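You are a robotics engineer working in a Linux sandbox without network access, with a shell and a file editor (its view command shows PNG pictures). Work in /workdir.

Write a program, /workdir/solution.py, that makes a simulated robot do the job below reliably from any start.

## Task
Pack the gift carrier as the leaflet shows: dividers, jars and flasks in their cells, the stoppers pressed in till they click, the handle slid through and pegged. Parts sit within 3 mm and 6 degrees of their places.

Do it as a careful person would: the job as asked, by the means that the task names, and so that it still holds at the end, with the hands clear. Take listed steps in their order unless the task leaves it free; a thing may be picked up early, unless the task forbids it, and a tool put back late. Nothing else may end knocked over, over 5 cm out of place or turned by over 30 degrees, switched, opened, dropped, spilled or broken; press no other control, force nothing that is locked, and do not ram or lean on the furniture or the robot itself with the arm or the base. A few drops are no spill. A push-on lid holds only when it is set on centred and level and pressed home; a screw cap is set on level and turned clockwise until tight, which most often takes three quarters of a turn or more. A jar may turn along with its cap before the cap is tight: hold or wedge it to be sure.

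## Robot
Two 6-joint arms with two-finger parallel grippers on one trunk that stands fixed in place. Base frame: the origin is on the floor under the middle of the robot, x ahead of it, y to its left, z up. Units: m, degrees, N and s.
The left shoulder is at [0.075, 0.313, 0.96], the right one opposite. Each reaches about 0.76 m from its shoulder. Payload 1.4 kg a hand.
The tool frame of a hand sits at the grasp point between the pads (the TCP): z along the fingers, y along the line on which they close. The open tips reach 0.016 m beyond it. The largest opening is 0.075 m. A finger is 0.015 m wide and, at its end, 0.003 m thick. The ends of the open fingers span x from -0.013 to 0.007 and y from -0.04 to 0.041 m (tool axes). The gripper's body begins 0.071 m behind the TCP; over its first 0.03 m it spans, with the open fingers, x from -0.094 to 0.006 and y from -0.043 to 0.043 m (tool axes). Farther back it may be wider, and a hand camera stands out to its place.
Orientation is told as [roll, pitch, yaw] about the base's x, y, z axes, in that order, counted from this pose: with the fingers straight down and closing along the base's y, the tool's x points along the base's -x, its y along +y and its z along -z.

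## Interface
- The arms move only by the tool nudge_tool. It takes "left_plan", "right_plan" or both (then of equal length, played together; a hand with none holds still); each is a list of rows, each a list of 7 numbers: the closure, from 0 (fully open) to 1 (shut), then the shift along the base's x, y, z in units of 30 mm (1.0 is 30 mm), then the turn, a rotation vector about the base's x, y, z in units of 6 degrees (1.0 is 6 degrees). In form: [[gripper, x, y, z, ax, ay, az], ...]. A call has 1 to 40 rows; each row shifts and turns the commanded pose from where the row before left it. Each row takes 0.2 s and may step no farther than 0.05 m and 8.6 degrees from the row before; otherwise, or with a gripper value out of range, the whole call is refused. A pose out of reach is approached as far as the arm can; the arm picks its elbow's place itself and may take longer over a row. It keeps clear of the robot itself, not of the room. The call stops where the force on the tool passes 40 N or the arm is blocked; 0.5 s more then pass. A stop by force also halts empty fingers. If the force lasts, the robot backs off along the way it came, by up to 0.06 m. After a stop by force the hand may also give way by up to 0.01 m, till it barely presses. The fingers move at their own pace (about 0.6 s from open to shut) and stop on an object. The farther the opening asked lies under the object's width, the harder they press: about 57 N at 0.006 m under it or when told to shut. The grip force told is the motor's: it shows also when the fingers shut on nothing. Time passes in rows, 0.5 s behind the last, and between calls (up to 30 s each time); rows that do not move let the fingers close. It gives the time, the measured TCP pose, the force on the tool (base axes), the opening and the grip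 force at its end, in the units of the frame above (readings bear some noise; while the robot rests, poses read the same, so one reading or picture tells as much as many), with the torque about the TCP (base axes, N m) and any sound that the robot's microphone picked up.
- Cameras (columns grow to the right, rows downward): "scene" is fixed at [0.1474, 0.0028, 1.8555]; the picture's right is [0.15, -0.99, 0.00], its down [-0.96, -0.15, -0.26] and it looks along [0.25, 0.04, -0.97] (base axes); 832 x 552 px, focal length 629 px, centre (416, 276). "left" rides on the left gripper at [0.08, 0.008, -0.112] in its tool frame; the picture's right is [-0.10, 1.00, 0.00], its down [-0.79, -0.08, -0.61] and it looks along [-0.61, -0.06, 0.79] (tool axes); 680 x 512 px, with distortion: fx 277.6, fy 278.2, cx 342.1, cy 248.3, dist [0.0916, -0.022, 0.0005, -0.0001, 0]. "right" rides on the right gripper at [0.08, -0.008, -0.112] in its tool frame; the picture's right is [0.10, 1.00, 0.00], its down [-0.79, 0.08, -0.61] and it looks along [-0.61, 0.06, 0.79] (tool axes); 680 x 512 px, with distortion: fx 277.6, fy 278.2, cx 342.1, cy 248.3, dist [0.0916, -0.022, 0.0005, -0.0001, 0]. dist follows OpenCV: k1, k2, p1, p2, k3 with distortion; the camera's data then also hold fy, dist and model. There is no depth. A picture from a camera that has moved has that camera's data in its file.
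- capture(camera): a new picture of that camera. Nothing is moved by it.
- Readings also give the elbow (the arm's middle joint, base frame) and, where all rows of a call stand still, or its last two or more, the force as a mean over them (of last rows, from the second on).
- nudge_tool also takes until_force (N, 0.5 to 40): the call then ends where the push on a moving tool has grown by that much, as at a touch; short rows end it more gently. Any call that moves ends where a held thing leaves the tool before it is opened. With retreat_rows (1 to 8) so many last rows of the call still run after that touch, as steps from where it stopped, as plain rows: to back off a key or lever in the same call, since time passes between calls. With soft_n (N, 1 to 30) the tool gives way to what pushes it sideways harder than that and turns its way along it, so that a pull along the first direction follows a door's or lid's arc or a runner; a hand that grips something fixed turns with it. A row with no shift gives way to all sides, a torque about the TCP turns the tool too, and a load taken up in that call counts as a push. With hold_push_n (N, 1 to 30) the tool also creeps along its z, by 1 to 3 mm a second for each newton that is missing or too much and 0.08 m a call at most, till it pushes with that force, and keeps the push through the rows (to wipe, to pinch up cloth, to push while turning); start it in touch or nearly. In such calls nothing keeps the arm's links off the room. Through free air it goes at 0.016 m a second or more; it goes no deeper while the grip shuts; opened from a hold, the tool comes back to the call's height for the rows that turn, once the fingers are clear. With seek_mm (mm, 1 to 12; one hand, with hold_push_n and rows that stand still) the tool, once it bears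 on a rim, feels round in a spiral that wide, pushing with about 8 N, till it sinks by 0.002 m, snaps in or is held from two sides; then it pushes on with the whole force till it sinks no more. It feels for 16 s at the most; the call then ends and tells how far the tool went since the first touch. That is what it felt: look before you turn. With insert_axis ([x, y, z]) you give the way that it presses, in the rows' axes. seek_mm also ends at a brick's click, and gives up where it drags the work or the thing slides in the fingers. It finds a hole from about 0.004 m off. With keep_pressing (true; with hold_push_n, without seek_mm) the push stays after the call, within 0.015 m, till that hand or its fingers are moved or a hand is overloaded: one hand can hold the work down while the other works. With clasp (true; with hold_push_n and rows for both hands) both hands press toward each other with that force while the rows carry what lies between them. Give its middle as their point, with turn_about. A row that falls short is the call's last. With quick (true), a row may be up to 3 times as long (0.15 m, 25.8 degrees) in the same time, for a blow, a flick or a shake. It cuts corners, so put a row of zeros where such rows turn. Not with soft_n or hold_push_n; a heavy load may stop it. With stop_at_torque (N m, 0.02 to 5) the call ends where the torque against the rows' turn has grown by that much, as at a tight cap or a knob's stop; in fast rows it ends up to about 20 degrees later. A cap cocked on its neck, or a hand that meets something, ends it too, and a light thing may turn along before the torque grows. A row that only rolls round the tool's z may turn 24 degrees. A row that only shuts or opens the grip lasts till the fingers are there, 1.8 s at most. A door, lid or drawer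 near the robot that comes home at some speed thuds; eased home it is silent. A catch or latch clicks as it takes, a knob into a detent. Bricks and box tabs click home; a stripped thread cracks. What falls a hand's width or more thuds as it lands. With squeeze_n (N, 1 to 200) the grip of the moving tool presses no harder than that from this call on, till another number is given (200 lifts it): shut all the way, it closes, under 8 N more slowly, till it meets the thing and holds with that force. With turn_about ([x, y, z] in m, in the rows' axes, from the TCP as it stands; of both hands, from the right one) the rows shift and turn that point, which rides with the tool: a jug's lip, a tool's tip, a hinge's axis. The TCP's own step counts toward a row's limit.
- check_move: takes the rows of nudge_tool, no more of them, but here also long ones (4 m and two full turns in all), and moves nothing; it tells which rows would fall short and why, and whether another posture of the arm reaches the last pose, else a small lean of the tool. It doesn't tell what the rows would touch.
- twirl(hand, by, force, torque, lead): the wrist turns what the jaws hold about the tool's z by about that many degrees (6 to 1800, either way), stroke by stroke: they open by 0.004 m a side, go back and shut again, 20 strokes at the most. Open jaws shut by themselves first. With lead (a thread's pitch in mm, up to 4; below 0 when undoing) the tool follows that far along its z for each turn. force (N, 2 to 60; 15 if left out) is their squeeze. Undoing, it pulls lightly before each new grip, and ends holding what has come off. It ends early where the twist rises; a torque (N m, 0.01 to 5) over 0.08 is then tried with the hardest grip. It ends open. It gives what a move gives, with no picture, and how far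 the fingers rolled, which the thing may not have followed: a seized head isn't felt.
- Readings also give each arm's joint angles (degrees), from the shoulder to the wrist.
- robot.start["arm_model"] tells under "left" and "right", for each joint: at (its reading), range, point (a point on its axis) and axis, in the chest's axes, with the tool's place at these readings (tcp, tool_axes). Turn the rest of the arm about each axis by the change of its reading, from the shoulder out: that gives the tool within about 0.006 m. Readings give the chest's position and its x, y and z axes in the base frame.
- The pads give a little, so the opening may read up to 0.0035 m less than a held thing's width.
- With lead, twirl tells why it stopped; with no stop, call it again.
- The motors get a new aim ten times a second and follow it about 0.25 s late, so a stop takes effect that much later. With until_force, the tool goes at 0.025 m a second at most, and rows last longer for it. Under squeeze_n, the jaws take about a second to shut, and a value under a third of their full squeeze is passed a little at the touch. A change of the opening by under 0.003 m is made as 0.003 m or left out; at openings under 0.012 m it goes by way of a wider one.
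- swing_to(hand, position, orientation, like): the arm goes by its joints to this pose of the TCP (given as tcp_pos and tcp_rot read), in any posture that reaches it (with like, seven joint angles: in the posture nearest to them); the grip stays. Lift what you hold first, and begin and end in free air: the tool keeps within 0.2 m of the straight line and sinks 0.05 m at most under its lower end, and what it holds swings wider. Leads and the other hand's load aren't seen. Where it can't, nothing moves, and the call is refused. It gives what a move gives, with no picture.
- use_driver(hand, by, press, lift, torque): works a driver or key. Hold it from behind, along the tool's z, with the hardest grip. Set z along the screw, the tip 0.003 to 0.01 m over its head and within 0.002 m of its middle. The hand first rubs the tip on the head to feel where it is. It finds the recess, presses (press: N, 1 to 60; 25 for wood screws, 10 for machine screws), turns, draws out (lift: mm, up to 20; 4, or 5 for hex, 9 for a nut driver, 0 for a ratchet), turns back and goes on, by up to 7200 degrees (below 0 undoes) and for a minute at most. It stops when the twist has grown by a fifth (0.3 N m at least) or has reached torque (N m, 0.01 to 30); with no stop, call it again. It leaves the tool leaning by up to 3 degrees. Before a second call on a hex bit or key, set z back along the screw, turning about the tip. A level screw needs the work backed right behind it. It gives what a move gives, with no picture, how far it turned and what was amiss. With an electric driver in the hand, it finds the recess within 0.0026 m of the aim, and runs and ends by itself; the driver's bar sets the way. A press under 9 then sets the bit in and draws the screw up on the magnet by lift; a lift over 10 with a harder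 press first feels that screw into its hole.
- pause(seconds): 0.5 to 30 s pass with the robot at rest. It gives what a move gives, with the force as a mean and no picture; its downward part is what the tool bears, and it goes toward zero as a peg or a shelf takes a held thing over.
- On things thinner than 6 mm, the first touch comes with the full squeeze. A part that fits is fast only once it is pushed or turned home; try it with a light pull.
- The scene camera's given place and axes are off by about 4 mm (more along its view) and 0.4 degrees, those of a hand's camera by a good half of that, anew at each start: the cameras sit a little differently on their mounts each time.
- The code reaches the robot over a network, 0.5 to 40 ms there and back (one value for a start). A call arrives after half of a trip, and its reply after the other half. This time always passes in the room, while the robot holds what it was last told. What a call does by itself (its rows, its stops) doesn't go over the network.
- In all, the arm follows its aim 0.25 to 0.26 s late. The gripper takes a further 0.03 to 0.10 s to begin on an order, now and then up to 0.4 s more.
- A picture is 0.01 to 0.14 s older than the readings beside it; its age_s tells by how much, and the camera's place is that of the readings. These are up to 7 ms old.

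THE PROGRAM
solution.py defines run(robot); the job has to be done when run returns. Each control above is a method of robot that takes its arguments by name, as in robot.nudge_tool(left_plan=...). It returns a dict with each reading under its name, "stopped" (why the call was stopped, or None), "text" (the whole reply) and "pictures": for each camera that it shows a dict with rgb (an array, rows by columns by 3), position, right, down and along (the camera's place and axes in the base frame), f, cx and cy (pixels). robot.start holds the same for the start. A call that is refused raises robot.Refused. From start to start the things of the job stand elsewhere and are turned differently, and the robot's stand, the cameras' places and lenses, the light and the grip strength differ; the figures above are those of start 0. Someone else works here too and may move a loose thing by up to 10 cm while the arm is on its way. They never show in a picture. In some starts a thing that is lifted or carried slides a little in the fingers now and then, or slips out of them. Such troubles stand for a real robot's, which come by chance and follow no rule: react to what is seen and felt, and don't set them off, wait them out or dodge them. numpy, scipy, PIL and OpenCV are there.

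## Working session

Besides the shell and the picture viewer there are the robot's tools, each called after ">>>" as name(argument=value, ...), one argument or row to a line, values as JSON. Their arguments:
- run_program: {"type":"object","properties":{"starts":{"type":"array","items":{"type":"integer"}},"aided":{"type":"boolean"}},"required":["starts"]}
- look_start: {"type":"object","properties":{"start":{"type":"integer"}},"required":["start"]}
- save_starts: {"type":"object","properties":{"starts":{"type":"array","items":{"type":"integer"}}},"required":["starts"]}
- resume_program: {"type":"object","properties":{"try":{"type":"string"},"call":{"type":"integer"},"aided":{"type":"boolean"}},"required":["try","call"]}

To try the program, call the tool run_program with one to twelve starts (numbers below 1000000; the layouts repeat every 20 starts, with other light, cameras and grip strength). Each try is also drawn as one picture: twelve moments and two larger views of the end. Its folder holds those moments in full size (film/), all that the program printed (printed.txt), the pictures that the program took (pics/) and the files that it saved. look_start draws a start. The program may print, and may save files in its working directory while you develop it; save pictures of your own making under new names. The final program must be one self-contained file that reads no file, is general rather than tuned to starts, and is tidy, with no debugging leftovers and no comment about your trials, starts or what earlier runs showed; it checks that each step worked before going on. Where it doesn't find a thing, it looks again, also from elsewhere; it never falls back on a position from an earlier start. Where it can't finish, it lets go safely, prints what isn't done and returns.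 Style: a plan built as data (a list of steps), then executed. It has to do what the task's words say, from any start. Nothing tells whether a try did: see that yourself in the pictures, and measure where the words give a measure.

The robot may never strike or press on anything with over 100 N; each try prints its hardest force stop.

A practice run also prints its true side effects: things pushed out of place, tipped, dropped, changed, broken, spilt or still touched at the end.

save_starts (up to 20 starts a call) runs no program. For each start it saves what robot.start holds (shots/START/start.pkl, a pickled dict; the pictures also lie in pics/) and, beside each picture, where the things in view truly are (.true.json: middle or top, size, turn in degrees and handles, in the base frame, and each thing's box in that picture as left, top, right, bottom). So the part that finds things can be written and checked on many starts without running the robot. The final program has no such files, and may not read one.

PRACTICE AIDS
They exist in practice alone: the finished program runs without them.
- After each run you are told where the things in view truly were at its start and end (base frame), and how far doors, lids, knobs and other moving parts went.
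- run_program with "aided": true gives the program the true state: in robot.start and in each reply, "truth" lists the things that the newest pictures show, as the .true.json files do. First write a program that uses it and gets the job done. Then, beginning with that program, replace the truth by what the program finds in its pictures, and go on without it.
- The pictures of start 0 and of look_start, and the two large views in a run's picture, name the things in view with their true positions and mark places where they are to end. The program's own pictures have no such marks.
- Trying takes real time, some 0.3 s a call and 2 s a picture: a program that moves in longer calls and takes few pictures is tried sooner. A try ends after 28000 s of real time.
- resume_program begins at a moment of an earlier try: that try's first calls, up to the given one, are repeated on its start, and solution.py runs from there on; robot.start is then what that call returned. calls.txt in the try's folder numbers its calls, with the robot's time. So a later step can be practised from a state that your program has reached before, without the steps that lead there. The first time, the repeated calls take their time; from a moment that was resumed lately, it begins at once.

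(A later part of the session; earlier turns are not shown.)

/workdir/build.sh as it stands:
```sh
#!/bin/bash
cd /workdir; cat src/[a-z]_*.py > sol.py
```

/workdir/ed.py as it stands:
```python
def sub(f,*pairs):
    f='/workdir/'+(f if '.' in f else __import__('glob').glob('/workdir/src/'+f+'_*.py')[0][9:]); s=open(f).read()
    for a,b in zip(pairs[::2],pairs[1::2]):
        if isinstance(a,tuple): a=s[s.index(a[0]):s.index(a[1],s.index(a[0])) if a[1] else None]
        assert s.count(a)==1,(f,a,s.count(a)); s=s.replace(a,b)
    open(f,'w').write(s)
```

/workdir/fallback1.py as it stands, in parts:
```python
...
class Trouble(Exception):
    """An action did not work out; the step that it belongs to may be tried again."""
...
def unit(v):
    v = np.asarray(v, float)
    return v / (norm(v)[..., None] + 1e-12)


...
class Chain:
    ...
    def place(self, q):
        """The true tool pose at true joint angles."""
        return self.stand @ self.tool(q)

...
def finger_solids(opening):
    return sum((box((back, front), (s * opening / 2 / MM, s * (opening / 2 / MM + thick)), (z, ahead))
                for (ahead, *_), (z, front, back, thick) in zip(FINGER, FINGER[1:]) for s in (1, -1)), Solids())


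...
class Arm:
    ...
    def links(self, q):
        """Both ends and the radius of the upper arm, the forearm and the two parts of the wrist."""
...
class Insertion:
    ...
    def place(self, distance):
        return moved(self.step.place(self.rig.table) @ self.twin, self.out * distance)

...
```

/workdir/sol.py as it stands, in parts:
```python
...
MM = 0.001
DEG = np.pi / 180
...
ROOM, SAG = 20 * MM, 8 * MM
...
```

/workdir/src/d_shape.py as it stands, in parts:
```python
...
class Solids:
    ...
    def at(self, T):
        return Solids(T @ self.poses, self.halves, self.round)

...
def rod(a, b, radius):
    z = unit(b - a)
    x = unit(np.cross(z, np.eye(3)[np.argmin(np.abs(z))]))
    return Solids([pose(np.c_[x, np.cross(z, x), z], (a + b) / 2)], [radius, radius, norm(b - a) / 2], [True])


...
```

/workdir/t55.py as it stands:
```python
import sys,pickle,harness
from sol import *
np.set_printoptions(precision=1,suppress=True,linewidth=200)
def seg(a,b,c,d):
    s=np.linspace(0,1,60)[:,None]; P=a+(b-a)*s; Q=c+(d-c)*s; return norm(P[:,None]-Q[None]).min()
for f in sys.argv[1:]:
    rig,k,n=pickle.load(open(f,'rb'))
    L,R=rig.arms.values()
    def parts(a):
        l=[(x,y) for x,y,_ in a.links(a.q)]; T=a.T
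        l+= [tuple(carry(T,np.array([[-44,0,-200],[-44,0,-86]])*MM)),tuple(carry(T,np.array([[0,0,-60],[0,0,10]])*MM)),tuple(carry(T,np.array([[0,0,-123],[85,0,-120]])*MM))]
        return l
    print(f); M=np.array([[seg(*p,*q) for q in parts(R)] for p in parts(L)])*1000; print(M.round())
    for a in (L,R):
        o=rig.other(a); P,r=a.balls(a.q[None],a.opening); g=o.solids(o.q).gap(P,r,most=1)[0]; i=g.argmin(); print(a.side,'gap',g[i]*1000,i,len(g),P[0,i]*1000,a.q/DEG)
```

```bash
cd /workdir && cat src/j_find.py; awk '$1>=735 && $1<=805' runs/035_start51/dev.txt | cut -c1-200
```

```text
# ---------------------------------------------------------------- finding things

CELL = 3 * MM
CLUTTER_HEIGHT = 140
AREA = np.stack(np.meshgrid(np.arange(0.15, 0.78, CELL), np.arange(-0.72, 0.78, CELL), 0.0, indexing="ij"), -1)[:, :, 0]


def cell_of(point):
    return tuple(np.clip(np.round((point[..., :2] - AREA[0, 0, :2]) / CELL).astype(int), 0, np.array(AREA.shape[:2]) - 1).T)


def likeness(view, pixels, tint):
    """How well the colour at the pixels suits a tint, from 0 to 1."""
    if "tones" not in view.cache:
        lightness, a, b = np.moveaxis(lab_image(view), -1, 0)
        hue = np.arctan2(b, a) / np.float32(DEG)
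        wood = (np.abs(hue - WOOD[0]) < WOOD[1]) & (np.hypot(a, b) > 25) & (view.free > 0)
        cast, light = (np.median(hue[wood]) - WOOD[0], np.percentile(lightness[wood], 80)) if wood.sum() > 500 else (0, 62)
        view.cache["tones"] = np.dstack([hue - cast, (lightness + 16) / (light + 16)]).astype(np.float32)
    tones = sample(view.cache["tones"], np.round(pixels))
    return np.exp(-0.5 * (((tones[..., 0] - tint[0]) / tint[1]) ** 2 + ((tones[..., 1] - tint[2]) / tint[3]) ** 2))


def tint_map(views, tint, points):
    """How well the views agree that a tint is at each of the points; the nearer a view, the more it counts."""
    total, count = 0.0, 0.3
    for view in views:
        pixels = view.project(points)
        sight = view.T[:3, 3] - points
        weight = sample(view.free, np.round(pixels)) * np.maximum(sight[..., 2], 0) * view.focal[0] / 1000 / dot(sight, sight)
        total, count = total + weight * likeness(view, pixels, tint), count + weight
    return np.float32(total / count)


def spots_of(mark, votes, yaws):
    """Where a mark that lies about the origin covers votes and has none round it: how well, the place and the yaw."""
    reach = int(norm(mark.halves).max() / CELL) + 6
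    span = np.stack(np.meshgrid(*[np.arange(-reach, reach + 1) * CELL] * 2, 0.0, indexing="ij"), -1)[:, :, 0]
    found = []
    for yaw in yaws * DEG:
        gap = mark.gap(span @ turn(yaw * EZ))
        inside, around = gap < CELL / 2, (gap > CELL) & (gap < 5 * CELL)
        response = cv2.filter2D(votes, -1, np.float32(inside / inside.sum() - around / around.sum()))
        peaks = (response == cv2.dilate(response, np.ones((7, 7)))) & (response > 0.07)
        found += zip(response[peaks], AREA[peaks], itertools.repeat(yaw))
    return found


def find_board(shape, side, views, green):
    """A board is an oblong with the table's green all round it, on its own side of the robot."""
    found = spots_of(Solids(np.eye(4), shape.solids.halves[0], [False]), 1 - green, np.arange(-114, -65, 2))
    _, place, yaw = max((spot for spot in found if spot[1][1] * side > 0), key=lambda spot: spot[0])
    T = pose(turn(yaw * EZ), place + BOARD * EZ)
    return fit(shape, T, views, freedom((4, 4, 8), (0.7, 0.7, 1.2)), reaches=(16, 10, 6, 3, 2), seeds=1200)


def best_views(kind, T, views, others, most):
    """The views that show most of a thing, and largest."""
    points = carry(T, kind.probes)
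    worth = np.array([in_sight(view, points, others).mean() * view.focal[0] / norm(view.T[:3, 3] - points.mean(axis=0))
                      for view in views])
    return [views[k] for k in np.argsort(-worth)[:most] if worth[k] > 0.2 * worth.max()]


def leeway(kind, T, shift, lift, tilt, yaw):
    """How a thing at rest may differ from pose T: in place, height, tilt and yaw, in millimetres and degrees."""
    ways = freedom((shift, shift, lift), (tilt, tilt, yaw))
    if kind.round:
        ways[3:] -= np.outer(T[:3, 2], T[:3, 2] @ ways[3:])
    ways[:3] += np.cross(T[:3, :3] @ kind.middle, ways[3:].T).T
    return ways


def has_tint(kind, T, views, others):
    """Whether the views show a kind's colour where its mark would be."""
    points = carry(T, kind.patch)
    weights, values = [], []
    for view in views:
        values.append(likeness(view, view.project(points[in_sight(view, points, others)]), kind.tint_at(T)))
        weights.append(np.full(len(values[-1]), view.focal[0] / norm(view.T[:3, 3] - T[:3, 3])))
    return np.concatenate(weights) @ (np.concatenate(values) - 0.24) > 0


def best_of(kind, poses, views, others):
    """The best match that is reached from some rough poses of one thing."""
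    size, shape = kind.radius / MM, kind.shape
    views = best_views(kind, poses[0], views, others, 10)

    def merit(match):
        return match.score * (match.count > 15 * len(views))

    ways = min(2 + size / 8, 7), 1.5, 5 if kind.filled else 150 / size, 12 if kind.round else 3
    rough = [fit(shape, T, views[:5], leeway(kind, T, *ways), others, (14, 10, 6) if size > 30 else (8,)) for T in poses]
    best = max((fit(shape, match.T, views, leeway(kind, match.T, 2, 2, 200 / size, 200 / size), others, (5, 3, 2))
                for match in sorted(rough, key=merit)[-3:]), key=merit) if views else Match(poses[0])
    if not merit(best) or not has_tint(kind, best.T, views, others):
        return Match(best.T)
    for _ in range(3 * (best.score < kind.sure + 0.05)):
        best = max(best, fit(shape, best.T, views, leeway(kind, best.T, 3, 3, 8, 8), others, (12, 6, 3, 2), 1500), key=merit)
    return best


class Table:
    """The table with its two boards and its clutter, and the things of the job on it."""

    def __init__(self, views, boards, points):
        self.things, self.lost, self.berth = [], [], np.zeros(2)
        self.lay(boards)
        on_board = self.fittings.gap(AREA + (BOARD - 5 * MM) * EZ)
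        green = tint_map(views, GREEN, AREA + TABLE * EZ) > 0.5
        first, last = np.argmax(green.mean(axis=1) > 0.2), np.argmax(green.mean(axis=0) > 0.2)
        top = (AREA[..., 0] > AREA[first, 0, 0]) & (AREA[..., 1] > AREA[0, last, 1])
        patches = cv2.morphologyEx(np.uint8(top & ~green & (on_board > 12 * MM)), cv2.MORPH_OPEN, np.ones((23, 23)))
        patches = cv2.connectedComponents(patches)[1]
        clutter = np.isin(patches, np.r_[patches[-1], patches[:, -1]]) & (patches > 0)
        self.edge = AREA[first, 0, 0]
        self.open = top & ~clutter & (AREA[..., 0] < max(T[0, 3] for T in boards) + 0.24)
        self.room = box((self.edge / MM, 2000), (AREA[0, last, 1] / MM, 2000), (0, TABLE / MM))
        for column in range(0, AREA.shape[1] - 6, 7):
            taken = clutter[:, column:column + 7].any(axis=1)
            if taken.any():
                x, y = AREA[np.argmax(taken), column, :2] / MM
                self.room += box((x, 1200), (y, y + 21), (TABLE / MM, TABLE / MM + CLUTTER_HEIGHT))
        tall = points[(points[:, 2] > TABLE + CLUTTER_HEIGHT * MM) & (points[:, 0] > boards[0][0, 3] + 0.15)] / MM
        if len(tall) > 10:
            low, high = np.percentile(tall, [3, 97], axis=0)
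            self.room += box((low[0] - 15, 1200), (low[1] - 50, high[1] + 50), (TABLE / MM, high[2] + 60))
        self.open &= self.room.gap(AREA + (TABLE + 0.1) * EZ) > 0

    def lay(self, boards):
        self.boards = boards
        self.fittings = GLASS_BOARD.solids.at(boards[0]) + CARD_BOARD.solids.at(boards[1])
        self.ground = np.where(self.fittings.gap(AREA + (BOARD - 5 * MM) * EZ) < 0, BOARD, TABLE)

    def follow_boards(self, views):
        """Notes where the boards are now, for they can be pushed."""
        self.lay([fit(shape, T, views, freedom((8, 8, 0), (0, 0, 2)), self.solids(), (24, 12, 6, 3, 2), 1500).T
                  for shape, T in zip((GLASS_BOARD, CARD_BOARD), self.boards)])

    def others(self, *but):
        """All things but these and the small parts that ride on them."""
        return [thing for thing in self.things if thing not in but and not (thing.step and thing.step.on and thing.host in but)]

    def riders(self, thing):
        """The solids of the small parts that ride on a thing."""
        return sum((each.solids for each in self.things if each.host is thing and each.step.on), Solids())

    def solids(self, *but):
        return sum((thing.solids for thing in self.others(*but)), Solids())

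    def screens(self, *but):
        """What may stand in a camera's way."""
        return sum((thing.opaque for thing in self.things if (thing.host if thing.clicked else thing) not in but), self.fittings)

    def of(self, kind):
        return [thing for thing in self.things if thing.kind is kind]

    @property
    def carrier(self):
        return next(iter(self.of(KINDS["carrier"])), None)

    def put(self, thing, T):
        """Notes a thing's new pose; what rides on it moves along."""
        for rider in self.things + self.lost:
            if rider.host is thing:
                self.put(rider, T @ inverse(thing.T) @ rider.T)
        thing.T = T

    def lose(self, thing):
        self.things.remove(thing)
        self.lost.append(thing)
        for rider in [rider for rider in self.things if rider.host is thing]:
            self.lose(rider)

    def regain(self, thing):
        self.lost.remove(thing)
        self.things.append(thing)
        for rider in [rider for rider in self.lost if rider.host is thing]:
            self.regain(rider)

    def found(self, kind, T):
        """Notes a find, which is the nearest of the lost things of its kind, or else a new one."""
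        lost = [thing for thing in self.lost if thing.kind is kind and not thing.host]
        if not lost:
            return self.things.append(Thing(kind, T))
        thing = min(lost, key=lambda each: norm(each.T[:3, 3] - T[:3, 3]))
        self.put(thing, Thing(kind, T).twin_near(thing.T))
        return self.regain(thing)

    def guesses(self, kind, views):
        """Groups of rough poses, one for each berth of a kind and each spot that the colours suggest, the best first."""
        for board, *place in BERTHS.get(kind.name, []):
            yield [self.boards[board] @ pose(p=np.array(place) * MM)]
        views, pieces = [copy.copy(view) for view in views], self.screens().skins(1)[len(self.fittings.poses):]
        for view in views:
            view.cover(view.pieces + pieces)
        found, allowed = [], self.open & (self.ground < BOARD) if kind.shape is CARRIER else self.open
        for rest in kind.rests:
            centre = carry(rest, kind.centre[None])[0]
            points = AREA + (self.ground + centre[2])[..., None] * EZ
            votes = tint_map(views, kind.tint_at(rest), points)
            if centre[2] < 40 * MM:
                votes = np.where(self.ground < BOARD, 0.5 * votes + 0.5 * (1 - tint_map(views, GREEN, points)) ** 4, votes)
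            yaws = np.arange(-180, 0, 4) if not kind.round else np.arange(0, 180, 45 if abs(rest[2, 2]) < 0.9 else 180)
            spots = [spot for spot in spots_of(kind.mark.at(moved(rest, -centre)), votes * allowed, yaws) if allowed[cell_of(spot[1])]]
            found += [(merit + (rank < 2), *spot) for rank, (merit, *spot) in enumerate(sorted(spots, key=lambda spot: -spot[0]))]
        found.sort(key=lambda spot: -spot[0])
        while found:
            _, place, yaw = found[0]
            found = [spot for spot in found if norm(spot[1] - place) > kind.radius / 4 + 6 * MM
                     or not kind.round and abs(np.sin(spot[2] - yaw)) > 0.15]
            heights = {self.ground[cell_of(place[:2] + step)] for step in circle(15 * MM, 8)} if allowed is self.open else {TABLE}
            yield [kind.put_at(rest, place + height * EZ, each) for height in sorted(heights) for rest in kind.rests
                   for each in (np.arange(12) * 30 * DEG if kind.round and abs(rest[2, 2]) < 0.9 else [yaw])]

    def fits_in(self, kind, T):
        """Whether a pose keeps clear of what is known, give or take a little."""
        gaps = self.solids().gap(carry(T, kind.core)), self.fittings.gap(carry(T, kind.patch))
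        return min(np.percentile(gap, 25) for gap in gaps) > -0.5 * MM and carry(T, kind.skin)[:, 2].min() > TABLE - 5 * MM

    def search(self, kind, views, hints, patience):
        """Adds the things of a kind that are missing, as far as the views show them; they may be at the poses `hints`."""
        wanted, doubtful = CONTENTS.get(kind.name, 1), []
        if len(self.of(kind)) == wanted:
            return
        groups = ([T for T in poses if self.fits_in(kind, T)] for poses in self.guesses(kind, views))
        for poses in itertools.chain(([T] for T in hints), itertools.islice(filter(None, groups), patience + 2 * wanted)):
            match = best_of(kind, poses, views, self.screens())
            if match.score < kind.sure:
                doubtful += [match] * bool(match.score > kind.sure - 0.1)
            elif self.fits_in(kind, match.T):
                self.found(kind, match.T)
            if len(self.of(kind)) == wanted:
                return
        for match in sorted(doubtful, key=lambda match: -match.score):
            if len(self.of(kind)) < wanted and self.fits_in(kind, match.T):
                self.found(kind, match.T)


 735 done 10 t 997 real 1073 mine 0.0 -0.2 0.4 | true 0.9 0.5 0.5 tilt 0
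 735 STEP 11 the apricot jar at 65 
 735  pick apricot jar left at 411.8 216.4 818.8 up 1.00 grip -1.9 0.0 94.6 lean -28 tilt 28 cost 0.4 play 7.5
 739    fit apricot jar ll 0.74 n354 d 0.7 -0.4 -0.7 -0.2 -0.4 -0.0 err 0.3 0.6 -0.8 tilt 1/0
 746    creep l 1.5/2 1.2/-0 0.6/0 0.2/0 0.2/0 0.5/-0 0.1/-1 lead 1.2 -1.4 0.1 F 0.4 0.2 2.5
 747    opening 45.3 49.6
 750    send l -> stopped in row 11 (left hand): the held thing left the tool; the commanded pose is now the measured one [] F 0.5 -0.1 -0.2
 750 TROUBLE Trouble the left arm was stopped on its way: stopped in row 11 (left hand): the held thing left the tool; the commanded pose is now the measured one travel<hover<__init__
 752 NOT done 11 t 1022 real 1094 
 752 STEP -2 finding the parts
 801    fit carrier rrlrrslr 0.71 n3797 d -0.5 -0.4 -0.7 0.0 0.1 0.0 
 801    fit handle rrrrrrlr 0.68 n1846 d -0.2 0.4 0.2 0.0 0.0 0.0 err -0.6 -1.0 -0.3 tilt 1/0
 801    fit peg rrrrrrr 0.61 n567 d -0.1 0.3 0.1 0.0 -0.0 -0.2 err -1.4 -0.5 0.3 tilt 92/90
 801    fit peg rrrrrrlr 0.66 n746 d -0.1 0.5 0.1 0.2 -0.0 -0.3 err -1.3 -0.6 -0.3 tilt 91/91
 801 done -2 t 1119 real 1185 
 801 STEP 11 the apricot jar at 65 
 801 TROUBLE Lost no apricot jar is in sight next_part
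 801 NOT done 11 t 1119 real 1185 
 801 STEP -2 finding the parts
```

View /workdir/runs/035_start51/film.png

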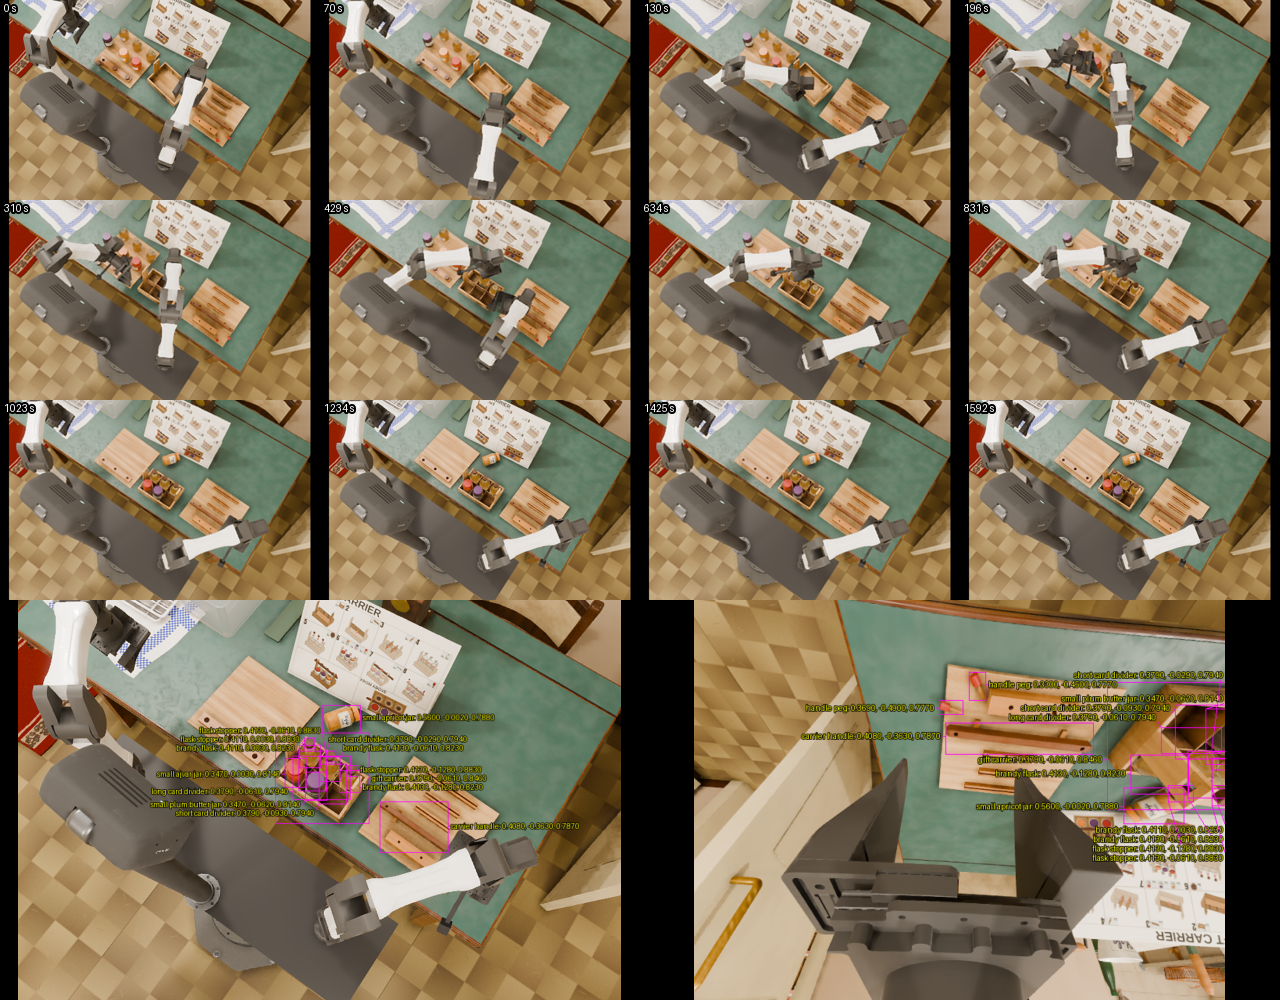

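```bash
cd /workdir && cat t52.py; ls runs/035_start51/*.pkl | grep tour; OMP_NUM_THREADS=1 python t52.py runs/035_start51/tour801.pkl "apricot jar" "[0.56,-0.002,0.788]" 2>&1 | tail -30; sed -n 1,195p src/e_parts.py
```

```text
import sys,pickle,harness,sol,time
from sol import *
np.set_printoptions(precision=0,suppress=True,linewidth=200)
rig,V=pickle.load(open(sys.argv[1],'rb')); tb=rig.table; kind=KINDS[sys.argv[2]]; true=np.array(eval(sys.argv[3]))
print('open',tb.open[cell_of(true)],'ground',tb.ground[cell_of(true)])
bo=sol.best_of
def best_of(kind,poses,views,others):
    m=bo(kind,poses,views,others); mid=carry(m.T,kind.middle[None])[0]
    print(len(poses),carry(poses[0],kind.middle[None])[0]*1000,'->',mid*1000,'up',m.T[2,:3]*100,'%.2f'%m.score,m.count,tb.fits_in(kind,m.T),'TRUE'*int(norm(mid-true)<.01)); return m
sol.best_of=best_of
t0=time.time(); tb.search(kind,V,[s.place(tb) for s in PACKING if s.kind is kind and s.host(tb) and not s.part(tb)],20); print([t.middle*1000 for t in tb.of(kind)],time.time()-t0)
runs/035_start51/tour382.pkl
runs/035_start51/tour801.pkl
runs/035_start51/tour850.pkl
runs/035_start51/tour899.pkl
runs/035_start51/tour948.pkl
runs/035_start51/tour997.pkl
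open True ground 0.76
1 [ 340. -125.  814.] -> [ 338. -129.  812.] up [ -2.  -5. 100.] 0.00 0 True 
13 [594. -24. 808.] -> [553.  -1. 786.] up [-100.    0.    7.] 0.56 1623 False TRUE
13 [ 621. -162.  808.] -> [ 630. -107.  787.] up [-100.   -0.    0.] 0.00 0 True 
7 [ 327. -420.  818.] -> [ 347. -387.  798.] up [-100.    1.   -3.] 0.00 0 True 
9 [ 327. -351.  818.] -> [ 329. -381.  786.] up [-96.   1.  27.] 0.27 1111 False 
13 [522.  21. 808.] -> [554.  -3. 788.] up [-100.    0.    8.] 0.00 0 True TRUE
13 [606.  -3. 808.] -> [554.  -0. 785.] up [-100.   -1.    8.] 0.56 1527 False TRUE
13 [591. 180. 808.] -> [613. 146. 785.] up [-99.   1.  10.] 0.00 0 False 
13 [ 621. -138.  808.] -> [650. -87. 789.] up [-100.   -0.   -0.] 0.00 0 True 
13 [615. -96. 808.] -> [659. -63. 787.] up [-100.    0.   -3.] 0.00 0 True 
1 [ 336. -318.  818.] -> [ 333. -319.  818.] up [  2.  -4. 100.] 0.00 0 True 
13 [600.  51. 808.] -> [619.  97. 787.] up [-98.   0.  21.] 0.00 0 False 
13 [600.  72. 808.] -> [617. 122. 786.] up [-99.   0.  14.] 0.00 0 False 
12 [ 321. -162.  808.] -> [ 334. -119.  787.] up [-100.    2.   -8.] 0.00 0 True 
12 [ 303. -144.  808.] -> [ 321. -109.  786.] up [-100.    0.    3.] 0.00 0 False 
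8 [ 426. -159.  808.] -> [ 418. -150.  809.] up [11. -0. 99.] 0.00 0 False 
13 [258. 744. 808.] -> [216. 760. 790.] up [-100.    0.    5.] 0.00 0 True 
13 [258. 768. 808.] -> [209. 762. 790.] up [-100.   -1.   -9.] 0.00 0 True 
7 [262.  24. 788.] -> [325.  72. 789.] up [-100.    1.   -7.] 0.00 0 True 
8 [ 444. -141.  808.] -> [ 434. -136.  807.] up [-12.   2.  99.] 0.00 0 False 
13 [258. 708. 808.] -> [230. 749. 784.] up [-100.    0.   -9.] 0.00 0 False 
7 [280.  39. 788.] -> [313.  79. 787.] up [-100.    0.    1.] 0.00 0 True 
13 [546.  27. 808.] -> [557.  -3. 786.] up [-100.   -1.    6.] 0.00 0 True TRUE
[] 17.583807468414307
# ---------------------------------------------------------------- the things of the job
# Each has its origin in the middle of its underside as it stands in the carrier, and x along its length.

def carrier_shape():
    solids = [box((-104, 104), (-71.5, 71.5), (0, 5))]
    edges = [prism(oblong((-96.3, 96.3), (-63.7, 63.7)), 2, (5, 5), hollow=True, sides=False)[4:]]
    for s in (1, -1):
        end, side = (s * 104.2, s * 96.3), (s * 71.5, s * 63.7)
        solids += [box((-104, 104), side, (0, 49.2)), box(end, (-71.5, 71.5), (0, 49.2)), box(end, (-20, 20), (0, 140.3)),
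                   box(end, (-20, 20), (159.7, 172)), box(end, (7.8, 20), (140, 160)), box(end, (-20, -7.8), (140, 160))]
        edges += [prism(oblong((-104.2, 104.2), (0, 49.2)), 1, side),
                  prism(mirrored([(63.7, 0), (63.7, 49.2), (20, 49.2), (20, 172.1)]), 0, end),
                  prism(oblong((-7.8, 7.8), (140.3, 159.7)), 0, end, hollow=True)]
    return Shape(solids, edges, spacing=5)


def divider_shape(half_outline):
    length = max(x for x, _ in half_outline)
    return Shape([box((-length, length), (-1.5, 1.5), (0, 56))], [prism(mirrored(half_outline), 1, (-1.5, 1.5))], spacing=4)


def handle_shape():
    edges = [block((-128, 128), (-7, 7), (0, 18)), hole(3.6, -116, 0, 18), hole(3.6, 116, 0, 18)]
    for s in (1, -1):
        edges.append(prism(oblong((-4, 4), (3, 15)), 0, (s * 134, s * 134), sides=False)[(4 if s > 0 else 0):][:4])
        edges.append([[(s * 128, y * 7, 9 + z * 9), (s * 134, y * 4, 9 + z * 6), (s, 2 * y, 0), (s, 0, 2 * z)]
                      for y in (1, -1) for z in (1, -1)])
    return Shape([box((-128, 128), (-7, 7), (0, 18)), box((-134, 134), (-4, 4), (3, 15))], edges, spacing=4)


def board_shape(width, depth, fittings, holes):
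    blocks = [((-width / 2, width / 2), (-depth / 2, depth / 2), (-10, -0.5))] + fittings
    return Shape([box(*b) for b in blocks], [block(*b) for b in blocks] + [hole(*h) for h in holes], spacing=8)


CARRIER = carrier_shape()
LONG_DIVIDER = divider_shape([(90.5, 0), (95.5, 5), (95.5, 56), (36.5, 56), (34.4, 51), (34.4, 28),
                              (30.6, 28), (30.6, 51), (28.5, 56)])
SHORT_DIVIDER = divider_shape([(1.9, 28), (1.9, 5), (4, 0), (58, 0), (63, 5), (63, 53.5), (60.5, 56)])
HANDLE = handle_shape()
JAR = Shape([drum(28, 0, 74), drum(23, 74, 96)], rims=[(22.9, 95.7, 1), (22.9, 83, -1), (24, 3, -1)],
            flanks=[((22.9, 83), (22.9, 95)), ((25.5, 5), (25.5, 66)), ((25.5, 69), (20.9, 77)), ((27.9, 8), (27.9, 66))],
            opaque=[drum(24.8, 4, 68), drum(19.5, 68, 83), drum(22.6, 83.3, 95.4)])
FLASK, STOPPERED_FLASK = (
    Shape([drum(28, 0, 58), drum(23, 58, 68), drum(17.5, 68, 78), drum(12.3, 78, 115)],
          rims=[(12.9, 75.6, 1), (24, 2, -1), *rims],
          flanks=[((24.6, 5), (24.6, 52)), ((23.5, 55), (13, 75)), ((27.9, 8), (27.9, 54)), ((26.2, 58), (14.1, 79)),
                  ((11.8, 84), (12.5, 112)), *flanks],
          opaque=[drum(24, 3, 53), drum(18, 53, 64), drum(12, 64, 75), *opaque])
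    for rims, flanks, opaque in (([(12, 115, 1)], [((8.1, 101), (8.1, 113))], []),
                                 ([(12.3, 130.1, 1), (12.2, 117, -1)] * 3, [((12.3, 117.5), (12.3, 130))] * 3, [drum(12.3, 117, 130.2)])))
STOPPER = Shape([drum(12.3, 13, 27), drum(7.3, 0, 13)], rims=[(12.3, 26.2, 1), (12.2, 13.1, -1), (6.7, 0.3, -1)],
                flanks=[((12.3, 13.5), (12.3, 26)), ((7.3, 2), (7.3, 13))], spacing=2,
                opaque=[drum(12.3, 13, 26.3), drum(7, 0, 13)])
PEG = Shape([drum(6.9, 24, 40), drum(3, 0, 24)], rims=[(6.8, 39.6, 1), (6.5, 24.2, -1), (1.8, 0.3, -1)],
            flanks=[((6.9, 25), (6.9, 39)), ((3.05, 5), (3.05, 24)), ((2, 0.5), (3.05, 4.5))], spacing=1.5,
            opaque=[drum(6.9, 24, 40), drum(3, 4, 24)])
GLASS_BOARD = board_shape(270, 270, [((-110, 110), (-115, -85), (0, 13.7))], [(8.1, x, -100, 13.7) for x in (-88, 0, 88)])
CARD_BOARD = board_shape(
    280, 270,
    [((-x, x), (y + s * 2.2, y + s * 7.8), (0, 11.7)) for x, y in ((80, 110), (55, 60), (55, 12)) for s in (1, -1)]
    + [((x - 5, x + 5), (-60, -20), (0, 8)) for x in (-80, 80)] + [((-70, 70), (-115, -85), (0, 26))],
    [(3.6, x, -100, 26) for x in (-35, 35)])


def resting(height=0.0, tilt=0.0, roll=0.0):
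    """The pose of a thing at rest, seen from the ground under it; in millimetres and degrees."""
    return pose(turn(EY * tilt * DEG) @ turn(EX * roll * DEG), EZ * height * MM)


def grips(width, places, leans, depths=(0,), cost=0.0):
    """Ways to hold a thing: the tool's pose in the thing's frame, the width between the pads and a cost.

    The pads close along the thing's y on one of the `places`, which lies `depths` millimetres beyond the tool's
    origin, and the fingers lean by one of the `leans` from pointing down. Later depths cost more.
    """
    return [(pose(turn(EY * lean * DEG) @ DOWN, np.array(place) * MM) @ pose(p=np.array([-0.5, 0, -depth]) * MM),
             width * MM, cost + 0.3 * rank)
            for place in places for lean in leans for rank, depth in enumerate(depths)]


class Kind:
    """A sort of thing, with its poses at rest and the ways to hold it.

    `mark` is the part of it that has the colour `tint`: a hue in degrees and a lightness in relation to the boards,
    each followed by its spread. A match of its outline is beyond doubt from the score `sure` on.
    """

    def __init__(self, name, shape, tint, rests, holds, mark=None, sure=0.58, filled=False):
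        self.name, self.shape, self.tint, self.rests, self.filled = name, shape, tint, rests, filled
        self.mark, self.sure = mark or shape.solids, sure
        self.patch = Solids(self.mark.poses, 0.7 * self.mark.halves, self.mark.round).skins(6 * MM)[0]
        self.round = bool(shape.solids.round.all())
        self.skin = np.concatenate(shape.solids.skins(9 * MM))
        self.middle = (self.skin.min(axis=0) + self.skin.max(axis=0)) / 2
        self.radius = norm(self.skin - self.middle).max()
        self.centre, self.probes = self.mark.poses[0, :3, 3], self.skin[::len(self.skin) // 14]
        self.core = self.middle + 0.7 * (self.skin - self.middle)
        spins = turn(np.arange(0, 360, 12 if self.round else 180)[:, None] * EZ * DEG)
        if shape is HANDLE:
            spins = np.r_[spins, spins @ turn(np.pi * EX)]
        self.twins = pose(spins, self.middle - spins @ self.middle if shape is HANDLE else np.zeros(3))
        self.stopovers = rests[:2 if filled else 1] + [resting(12.3, 90), resting(20.8, 110)] * (shape is STOPPER)
        self.grips, self.widths, self.costs = (np.array(column) for column in zip(*holds))

    def tint_at(self, T):
        """A card that lies flat is lit more brightly."""
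        return FLAT_CARD if self.tint is CARD and abs(T[2, 1]) > 0.7 else self.tint

    def put_at(self, rest, place, yaw):
        """The pose in one of the rests with the mark over a place on the ground."""
        return pose(turn(yaw * EZ), place) @ moved(rest, -carry(rest, self.centre[None])[0] * [1, 1, 0])


def end_to_end(length, offsets=(0,), depths=(10, 12.5), leans=(0,)):
    """Ways to hold a low thing by its top and its underside, at some offsets along its x."""
    across = pose(turn(EX * 90 * DEG), EZ * length / 2 * MM)
    return [(across @ grip, *rest) for lean in leans
            for grip, *rest in grips(length, along(offsets, 0, 0), [lean], np.add(depths, abs(lean) / 10), cost=1)]


def up(*heights):
    return [(0, 0, height) for height in heights]


def along(places, y, z):
    return [(s * x, y, z) for x in places for s in ((1, -1) if x else (1,))]


def jar_kind(name, tint):
    holds = (grips(46, up(90), range(-84, 85, 7), (3, 5, 7)) + grips(56, up(40, 52), range(-133, 134, 14), cost=1))
    return Kind(name, JAR, tint, [resting(), resting(28, 90)], holds, drum(23, 83, 96), 0.48, True)


GREEN, WOOD, CARD = (140, 25, 0.75, 0.6), (70, 9, 0.9, 0.5), (65.5, 3.5, 0.75, 0.15)
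FLAT_CARD = (67, 2.2, 1.02, 0.15)
KINDS = {kind.name: kind for kind in [
    Kind("carrier", CARRIER, WOOD, [resting()], grips(7.8, along((0, 65), -67.6, 46), range(-20, 21, 10)),
         box((-104, 104), (-71.5, 71.5), (0, 20))),
    Kind("long divider", LONG_DIVIDER, CARD, [resting(), resting(1.5, roll=90)],
         grips(3, along((0, 12, 50), 0, 47), range(-42, 43, 7), (3, 7)) + end_to_end(56, (15, 48), (15.5,), range(-36, 37, 12))),
    Kind("short divider", SHORT_DIVIDER, CARD, [resting(), resting(1.5, roll=90)],
         grips(3, along((18, 28, 38), 0, 47), range(-42, 43, 7), (3, 7)) + end_to_end(56, (15, 42), (15.5,), range(-36, 37, 12))),
    Kind("handle", HANDLE, (58, 3.5, 0.75, 0.2), [resting(), resting(8), resting(7, roll=90), resting(15, roll=90)],
         grips(14, along((118,), 0, 9), range(-56, 57, 7), (5, 8)) + grips(14, along((0, 40), 0, 9), range(-45, 46, 15), (8,))),
    jar_kind("ajvar jar", (42, 6, 0.8, 0.3)),
    jar_kind("plum butter jar", (-22, 20, 0.7, 0.4)),
    jar_kind("apricot jar", (59.5, 3.5, 1.11, 0.09)),
    Kind("flask", FLASK, (76, 10, 0.73, 0.1), [resting(), resting(28, 91)],
         grips(24, up(100), range(-84, 85, 7), (0, 6)) + grips(56, up(36, 48), range(-133, 134, 14), cost=1),
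         drum(25, 10, 60), 0.48, True),
    Kind("peg", PEG, (45, 6, 0.73, 0.25), [resting(6.9, 90), resting(), resting(40, 180)],
         grips(13.8, up(32.5), range(-175, 176, 7), (9, 11, 13)) + end_to_end(40)
         + grips(6, up(9, 14), (-105, -90, -75, -60, 60, 75, 90, 105), (11, 13), cost=1), drum(6.9, 24, 40)),
    Kind("stopper", STOPPER, (57, 6, 0.58, 0.22), [resting(), resting(6.5, 67), resting(27, 180), resting(12.3, 90)],
         grips(24.6, up(20.5), range(-175, 176, 7), (9, 11.5)) + end_to_end(27), drum(12.3, 13, 27), 0.55)]}
CONTENTS = {"short divider": 2, "flask": 3, "peg": 2, "stopper": 3}
BERTHS = {"long divider": [(1, 0, 110, 0)], "short divider": [(1, 0, 60, 0), (1, 0, 12, 0)],
          "stopper": [(0, x, -100, 0.5) for x in (-88, 0, 88)], "peg": [(1, x, -100, 2) for x in (-35, 35)]}


class Thing:
    """A thing on the table. Once packed, it has the `step` that it fulfils and the `host` that it rides on."""

    def __init__(self, kind, T):
        self.kind, self.shape, self.T = kind, kind.shape, T
        self.step = self.host = None
        self.clicked, self.settled, self.refits = False, True, 0
        self.handicap = np.zeros((2, len(kind.grips)))

    @property
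    def solids(self):
        return self.kind.shape.solids.at(self.T)

    @property
    def opaque(self):
        return self.kind.shape.opaque.at(self.T)

    @property
    def middle(self):
        return carry(self.T, self.kind.middle[None])[0]

    def twin_near(self, T):
        """Of the poses in which the thing looks the same as now, the one nearest to T."""
        if self.kind.round:
            return self.T @ pose(turn(EZ * heading(self.T[:3, :3].T @ T[:3, 0])))
        return min(self.T @ self.kind.twins, key=lambda twin: norm(step_to(twin, T)[3:]))


# ---------------------------------------------------------------- the hand

OPEN = 75 * MM
FINGER = np.array([(16, 6, -5, 2.5), (0, 6.7, -20, 4.6), (-13, 7.4, -32, 7), (-35, 8, -53, 15.5),
                   (-47, 8.6, -80, 20.5), (-55, 9, -86, 24), (-72, 10, -86, 24)])
```

```bash
cd /workdir && for f in $(grep -l "left the tool" runs/0*/dev.txt); do grep "TROUBLE.*left the tool" $f | while read l; do n=$(echo $l | cut -d' ' -f1); p=$(awk -v n=$n '$1<=n && / pick /' $f | tail -1 | awk '{print $1,$3,$4,$5}'); echo "$(echo $f | cut -d/ -f2) $n | $p | $(echo $l | sed 's/.*stopped in \(row [0-9]*\).*one \(.*\)/\1 \2/')"; done; done; ls -d runs/0[2-3]*_start* | wc -l
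```

```text
022_start4 501 | 490 ajvar jar left | row 7 travel<hover<__init__
022_start4 562 | 552 ajvar jar left | row 6 fetch
022_start5 183 | 172 flask left at | row 6 fetch
025_start6 192 | 181 flask left at | row 6 fetch
028_start17 431 | 430 stopper left at | row 13 travel<look_aside<pick<take<fetch
028_start17 571 | 570 flask left at | row 8 travel<look_aside<pick<take<fetch
029_start43 215 | 199 flask left at | row 7 travel<hover<__init__
029_start61 126 | 111 short divider right | row 21 travel<hover<__init__
035_start45 671 | 656 apricot jar left | row 7 travel<hover<__init__
035_start48 215 | 200 flask left at | row 6 travel<hover<__init__
035_start51 329 | 315 flask left at | row 6 fetch
035_start51 750 | 735 apricot jar left | row 11 travel<hover<__init__
58
```

```bash
cd /workdir && grep -n "def rod" -A8 src/d_shape.py; python - <<'E'
from ed import sub
sub('h','''    if stopped:
        raise Trouble(f"{what}: {stopped}")''','''    if stopped:
        raise (NoWay if stopped == OUT_OF_REACH else Trouble)(f"{what}: {stopped}")''',
'''STRETCHED = 28 * DEG
''','''STRETCHED = 28 * DEG
OUT_OF_REACH = "out of reach"
''',
'''("out of reach" if "out of reach" in self.rig.reply["text"] else None)''','''(OUT_OF_REACH if OUT_OF_REACH in self.rig.reply["text"] else None)''',
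'''if stopped == "out of reach" and tries > 1''','''if stopped == OUT_OF_REACH and tries > 1''',
'''        return sum((rod(*link) for link in self.links(q)), (self.body + finger_solids(self.opening)).at(self.chain.place(q)))''',
'''        rods = [rod(a + radius * unit(a - b), b + radius * unit(b - a), radius + SAG / 2) for a, b, radius in self.links(q)]
        return sum(rods, (self.body + finger_solids(self.opening)).at(self.chain.place(q)))''')
sub('j','TABLE - 5 * MM','TABLE - 10 * MM')
E
./build.sh; OMP_NUM_THREADS=1 python t55.py runs/035_start46/tr{598,619,640,661,682}.pkl | grep gap; awk '$1>=735 && $1<=790' runs/035_start42/dev.txt | cut -c1-200;  awk '$1>=730 && $1<=770' runs/035_start48/dev.txt | cut -c1-220
```

```text
81:def rod(a, b, radius):
82-    z = unit(b - a)
83-    x = unit(np.cross(z, np.eye(3)[np.argmin(np.abs(z))]))
84-    return Solids([pose(np.c_[x, np.cross(z, x), z], (a + b) / 2)], [radius, radius, norm(b - a) / 2], [True])
85-
86-
87-def prism(corners, axis, span, hollow=False, sides=True):
88-    """The edges of a polygon swept along an axis, in millimetres: both ends and the normals of both faces."""
89-    corners = np.array(corners, float)
left gap 0.5189702 176 177 [ 378.9   35.8 1095.1] [-40.5 -72.1  82.5  79.9  -1.4  72.2]
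right gap 8.717895 110 177 [ 398.3  -35.2 1126.8] [ 25.9 -71.   67.6  81.6  47.5 -80.9]
left gap -2.935026 176 177 [ 373.6   33.8 1104.5] [-41.2 -72.9  81.1  82.7  -1.1  72.4]
right gap -2.9346776 154 177 [ 393.   -23.  1083.9] [ 35.5 -58.3  49.3  84.9  -3.9 -96.4]
left gap -2.0221136 176 177 [ 373.4   33.4 1104.2] [-41.2 -72.8  81.1  82.8  -1.1  72.4]
right gap -14.617479 163 177 [ 377.5  -26.9 1100.7] [ 24.3 -61.3  50.7  87.6  -8.   81.4]
left gap -1.0392219 176 177 [ 374.1   34.7 1104.5] [-41.1 -72.9  81.   83.1  -1.1  72.5]
right gap -12.311257 163 177 [ 377.1  -27.7 1093.8] [ 24.6 -62.   52.2  87.8 -11.   82.9]
left gap 3.1335094 176 177 [ 374.3   34.  1104.1] [-41.1 -72.7  80.8  83.2  -1.1  72.5]
right gap -4.3583465 154 177 [ 385.8  -29.8 1089.3] [ 35.9 -59.8  49.7  91.1  -9.1 -82. ]
 740    creep l 1.9/-2 2.5/-1 0.1/-1 0.3/-1 1.1/-0 0.6/0 0.7/-1 lead 1.8 0.1 4.2 F -3.4 0.3 1.1
 741    opening 45.0 55.4
 747    fit carrier lr 0.63 n529 d -1.0 -0.9 -1.0 0.0 -0.0 0.3 
 747    fit apricot jar lr 0.64 n247 d -8.1 11.0 2.6 13.8 11.3 -0.4 err 0.1 1.5 2.3 tilt 19/23
 747 TROUBLE NoWay the apricot jar has swung in the hand check
 751 NOT done 11 t 1031 real 1063 
 751 STEP 11 the apricot jar at 65 
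 755    fit carrier lr 0.66 n341 d 0.5 -0.2 -0.0 0.0 -0.0 -0.1 
 755    fit apricot jar lr 0.66 n221 d -0.0 0.4 -0.0 0.2 -0.1 -0.0 err -0.7 1.5 1.9 tilt 3/7
 767    creep l 14.6/-9 6.4/8 1.2/4 0.8/1 0.3g1 0.4g0 0.4g-1 0.8g-0 0.8g-1 0.3g1 0.7g0 0.5g0 lead 4.6 -8.9 11.2 F -0.3 0.6 0.5
 769    fit carrier lr 0.66 n392 d 0.3 0.9 -0.1 -0.0 -0.0 0.3 
 769    fit apricot jar lr 0.69 n158 d 0.2 -0.6 -1.9 3.3 1.8 0.1 err -0.0 0.1 -0.8 tilt 4/4
 778    creep l 1.9/-3 1.3/0 0.6/-1 1.1/0 0.4g1 3.0/2 1.8/-2 0.5/0 lead 2.2 -8.3 12.1 F -2.8 4.2 -0.1
 782    fit carrier lr 0.77 n415 d -0.0 -0.7 0.0 -0.0 0.0 -0.2 
 782    fit apricot jar lr 0.73 n213 d 0.0 -0.1 0.4 -1.1 -0.6 -0.0 err 0.6 -0.5 -0.2 tilt 1/0
 783 done 11 t 1064 real 1093 mine -0.4 0.3 0.3 | true -0.6 0.4 0.5 tilt 0
 783 STEP 11.5 checking the vessels
 789    fit carrier lr 0.70 n372 d 0.9 -1.7 -0.1 -0.0 0.0 -0.2 
 789    fit ajvar jar lr 0.79 n158 d 0.3 -0.3 0.1 -0.2 -0.1 -0.0 err 0.7 0.2 -0.4 tilt 0/0
 789    fit plum butter jar lr 0.72 n314 d 2.1 3.3 0.3 -0.3 -0.2 -0.0 err 0.3 1.0 -0.7 tilt 0/0
 789    fit apricot jar lr 0.77 n175 d 0.3 0.3 -0.2 0.4 0.4 -0.0 err 0.7 -0.1 -0.4 tilt 1/0
 789    fit flask lr 0.84 n246 d 0.5 -0.1 0.3 -0.2 -0.4 -0.0 err 0.3 0.8 -0.2 tilt 1/0
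 789    fit flask lr 0.74 n208 d 0.5 -0.3 -0.1 -0.2 -0.3 0.0 err 0.7 0.7 -0.2 tilt 0/0
 789    fit flask lr 0.69 n458 d 0.5 0.8 -0.5 0.0 -0.2 0.0 err -0.1 0.0 -0.2 tilt 0/0
 789 done 11.5 t 1083 real 1103 
 789    review 3 mine 2.0 -0.5 -0.2 | true 2.5 -0.7 -0.0 tilt 0
 789    review 4 mine -0.3 1.5 -0.2 | true -0.5 1.5 -0.0 tilt 0
 789    review 5 mine -0.1 -0.6 -0.3 | true 0.4 -1.4 -0.0 tilt 0
 789    review 9 mine -0.1 0.9 0.0 | true 0.3 -0.4 0.5 tilt 0
 789    review 10 mine -3.9 1.9 -0.2 | true -2.6 1.5 0.5 tilt 0
 789    review 11 mine -0.8 0.6 0.2 | true -0.6 0.4 0.5 tilt 0
 789 STEP 10 the plum butter jar at
 789  pick plum butter jar left at 336.9 6.4 813.7 up 1.00 grip -1.0 0.0 92.9 lean -28 tilt 28 cost 0.5 play 7.5
 730    fit carrier rls 0.80 n533 d 0.1 0.0 -0.1 0.0 0.0 0.1 
 730    fit handle rls 0.81 n406 d 0.1 -0.0 0.1 -0.1 -0.0 -0.1 err 0.8 -1.2 -0.9 tilt 1/1
 751    creep r 1.2/-0 0.9/-1 0.6/-1 0.9/1 0.8g0 2.2g1 1.0g-1 0.3g1 0.5g1 0.5g1 0.5g1 0.4g1 0.8g-1 0.6g-1 1.1g1 0.5g-1 1.2g-1 0.9g2 1.4g4 1.9g5 3.2g7 lead 2.2 13.1 4.2 F -6.0 -16.3 9.7
 751 TROUBLE Blocked the right hand is held up creep<advance
 755 NOT done 12 t 1079 real 1083 
 755 STEP 12 the handle at 0 mm fro
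 760    fit carrier rls 0.79 n662 d 1.1 0.4 -0.0 -0.0 0.0 0.5 
 760    fit handle rls 0.78 n361 d 0.1 0.1 3.6 1.3 -1.3 -0.1 err 0.6 -1.0 0.3 tilt 2/2
 768    creep r 2.7/1 1.2/1 1.7/-0 1.4/1 0.7g1 1.7g2 6.8g6 12.8g9 lead -0.5 8.6 6.6 F 3.4 -9.9 0.6
 768 TROUBLE Blocked the right hand is held up creep<advance
```

```bash
cd /workdir && awk '$1>=700 && $1<=730 || $1>=768 && $1<=860' runs/035_start48/dev.txt | cut -c1-250; ls runs/035_start48/ov_12*; cat t31.py
```

```text
 706    creep r 1.4/2 2.4/0 0.8/1 0.5/0 1.3/-1 1.3/1 0.6/-1 lead -0.6 2.6 -0.2 F -0.3 0.0 1.7
 707    opening 13.3 59.8
 714    fit carrier rls 0.79 n524 d -0.6 0.0 -0.1 0.0 0.0 -0.1 
 714    fit handle rls 0.84 n404 d 0.7 -0.8 -1.3 -0.0 -0.0 -0.2 err 0.6 -1.3 -0.7 tilt 0/0
 718    creep r 0.7/2 0.9/2 2.0/0 2.4/2 lead 0.7 2.6 3.5 F 4.7 -2.3 -0.1
 722    fit carrier rls 0.79 n533 d 0.2 0.0 -0.1 0.0 0.0 0.0 
 722    fit handle rls 0.81 n405 d 0.0 0.2 0.1 -0.1 -0.2 -0.0 err 0.7 -1.5 -1.1 tilt 1/1
 726    creep r 1.0/0 1.4/1 0.8/1 2.0/1 lead 0.8 4.0 3.9 F 4.8 -2.7 -0.8
 730    fit carrier rls 0.80 n533 d 0.1 0.0 -0.1 0.0 0.0 0.1 
 730    fit handle rls 0.81 n406 d 0.1 -0.0 0.1 -0.1 -0.0 -0.1 err 0.8 -1.2 -0.9 tilt 1/1
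 768    creep r 2.7/1 1.2/1 1.7/-0 1.4/1 0.7g1 1.7g2 6.8g6 12.8g9 lead -0.5 8.6 6.6 F 3.4 -9.9 0.6
 768 TROUBLE Blocked the right hand is held up creep<advance
 772 NOT done 12 t 1103 real 1115 
 772 STEP 12 the handle at 0 mm fro
 777    fit carrier rls 0.76 n492 d 0.5 12.2 -0.3 0.0 0.0 -0.4 
 777    fit handle rls 0.79 n452 d 0.2 -0.4 -4.7 -1.5 -0.3 -0.1 err -0.2 -0.8 -0.5 tilt 1/1
 799    creep r 6.7/4 2.0/3 1.2/1 1.2/1 0.3g1 1.0g-1 0.8g-0 0.9g-0 1.0g1 1.2g0 0.4g0 0.8g0 0.8g0 0.7g1 0.5g-1 0.2g0 0.4g1 0.4g1 0.3g0 0.5g0 0.6g-0 0.2g-1 lead 0.9 4.8 3.0 F -4.9 -1.4 -2.8
 803    fit carrier rls 0.76 n766 d -0.4 0.4 0.0 0.0 0.0 0.0 
 803    fit handle rls 0.76 n356 d -0.8 0.5 1.3 0.1 0.7 0.4 err 1.0 0.3 0.3 tilt 1/2
 807    creep r 0.3g-1 0.2g-1 0.7g-1 1.2g-1 lead 1.2 3.0 3.3 F 2.9 -0.6 -2.1
 811    fit carrier rls 0.65 n760 d 0.4 -0.6 -0.0 -0.0 0.0 0.4 
 811    fit handle rls 0.79 n361 d -0.3 0.1 0.3 -0.1 0.5 0.1 err 0.5 0.2 0.2 tilt 1/1
 823    creep r 1.3g0 1.3g-0 0.9g0 0.7g-1 0.7g0 0.5g2 0.5g1 1.4g-0 0.3g1 0.8g-1 0.3g-0 0.8g-0 lead 2.8 3.3 2.6 F -4.7 -1.3 -1.7
 826    fit carrier rls 0.78 n667 d -0.5 0.3 0.0 0.0 0.0 -0.4 
 826    fit handle rls 0.80 n374 d -0.0 -0.1 0.1 0.1 0.4 -0.1 err 0.3 0.7 0.6 tilt 0/1
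 835    fit carrier rls 0.72 n681 d 0.6 -0.4 0.0 -0.0 0.0 0.1 
 835    fit handle rls 0.81 n433 d 0.9 1.7 -0.8 -0.0 -0.1 -0.0 err 0.3 0.0 0.1 tilt 0/0
 836 NOT done 12 t 1165 real 1205 mine -2.1 0.2 -0.9 | true -2.0 -0.1 -1.0 tilt 0
 836 STEP 12 the handle at 0 mm fro
 836  pick handle right at 395.5 39.8 909.5 up 1.00 grip -41.6 0.0 16.9 lean -15 tilt 15 cost 0.4 play 7.5
 840    fit handle rr 0.84 n288 d -0.9 -0.3 -0.4 -0.0 0.0 -0.0 err -0.6 -0.2 -0.2 tilt 0/0
 847    creep r 3.8/2 1.7/1 0.9/1 0.1/0 1.4/-1 1.1/0 0.9/0 lead -0.9 3.5 -0.6 F -0.7 -0.9 0.6
 848    opening 12.9 59.8
 855    fit carrier rls 0.71 n490 d -0.3 -1.0 0.0 -0.0 0.0 -0.0 
 855    fit handle rls 0.76 n219 d -0.3 -0.4 -0.1 0.1 0.1 0.1 err 0.1 -0.3 0.2 tilt 1/0
 856    creep r 1.0g1 lead -0.1 -0.7 0.2 F 4.4 4.9 3.8
 859    fit carrier rls 0.69 n482 d 0.2 -0.0 0.0 -0.0 0.0 0.0 
 859    fit handle rls 0.75 n224 d -0.0 0.0 -0.1 0.0 0.0 -0.0 err 0.1 -0.3 0.2 tilt 1/0
runs/035_start48/ov_12_695.jpg
runs/035_start48/ov_12_755.jpg
runs/035_start48/ov_12_772.jpg
runs/035_start48/ov_12_836.jpg
import pickle,sys,harness
from sol import *
np.set_printoptions(precision=1,suppress=True,linewidth=200)
L=pickle.load(open(sys.argv[1]+'/log.pkl','rb'))
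U=np.r_[[1000]*3,[1/DEG]*3]
lo,hi=int(sys.argv[2]),int(sys.argv[3])
for l in L:
    if lo<=l['n']<=hi: print(l['n'],l['side'][0],'read',l['read'][:3,3]*1000,'aim-read',step_to(l['read'],l['aim'])*U,'sent',step_to(l['a0'],l['aims'][-1])*U if len(l['aims']) else '', 'F',l['F'],l['stopped'],list(l['o']))
```

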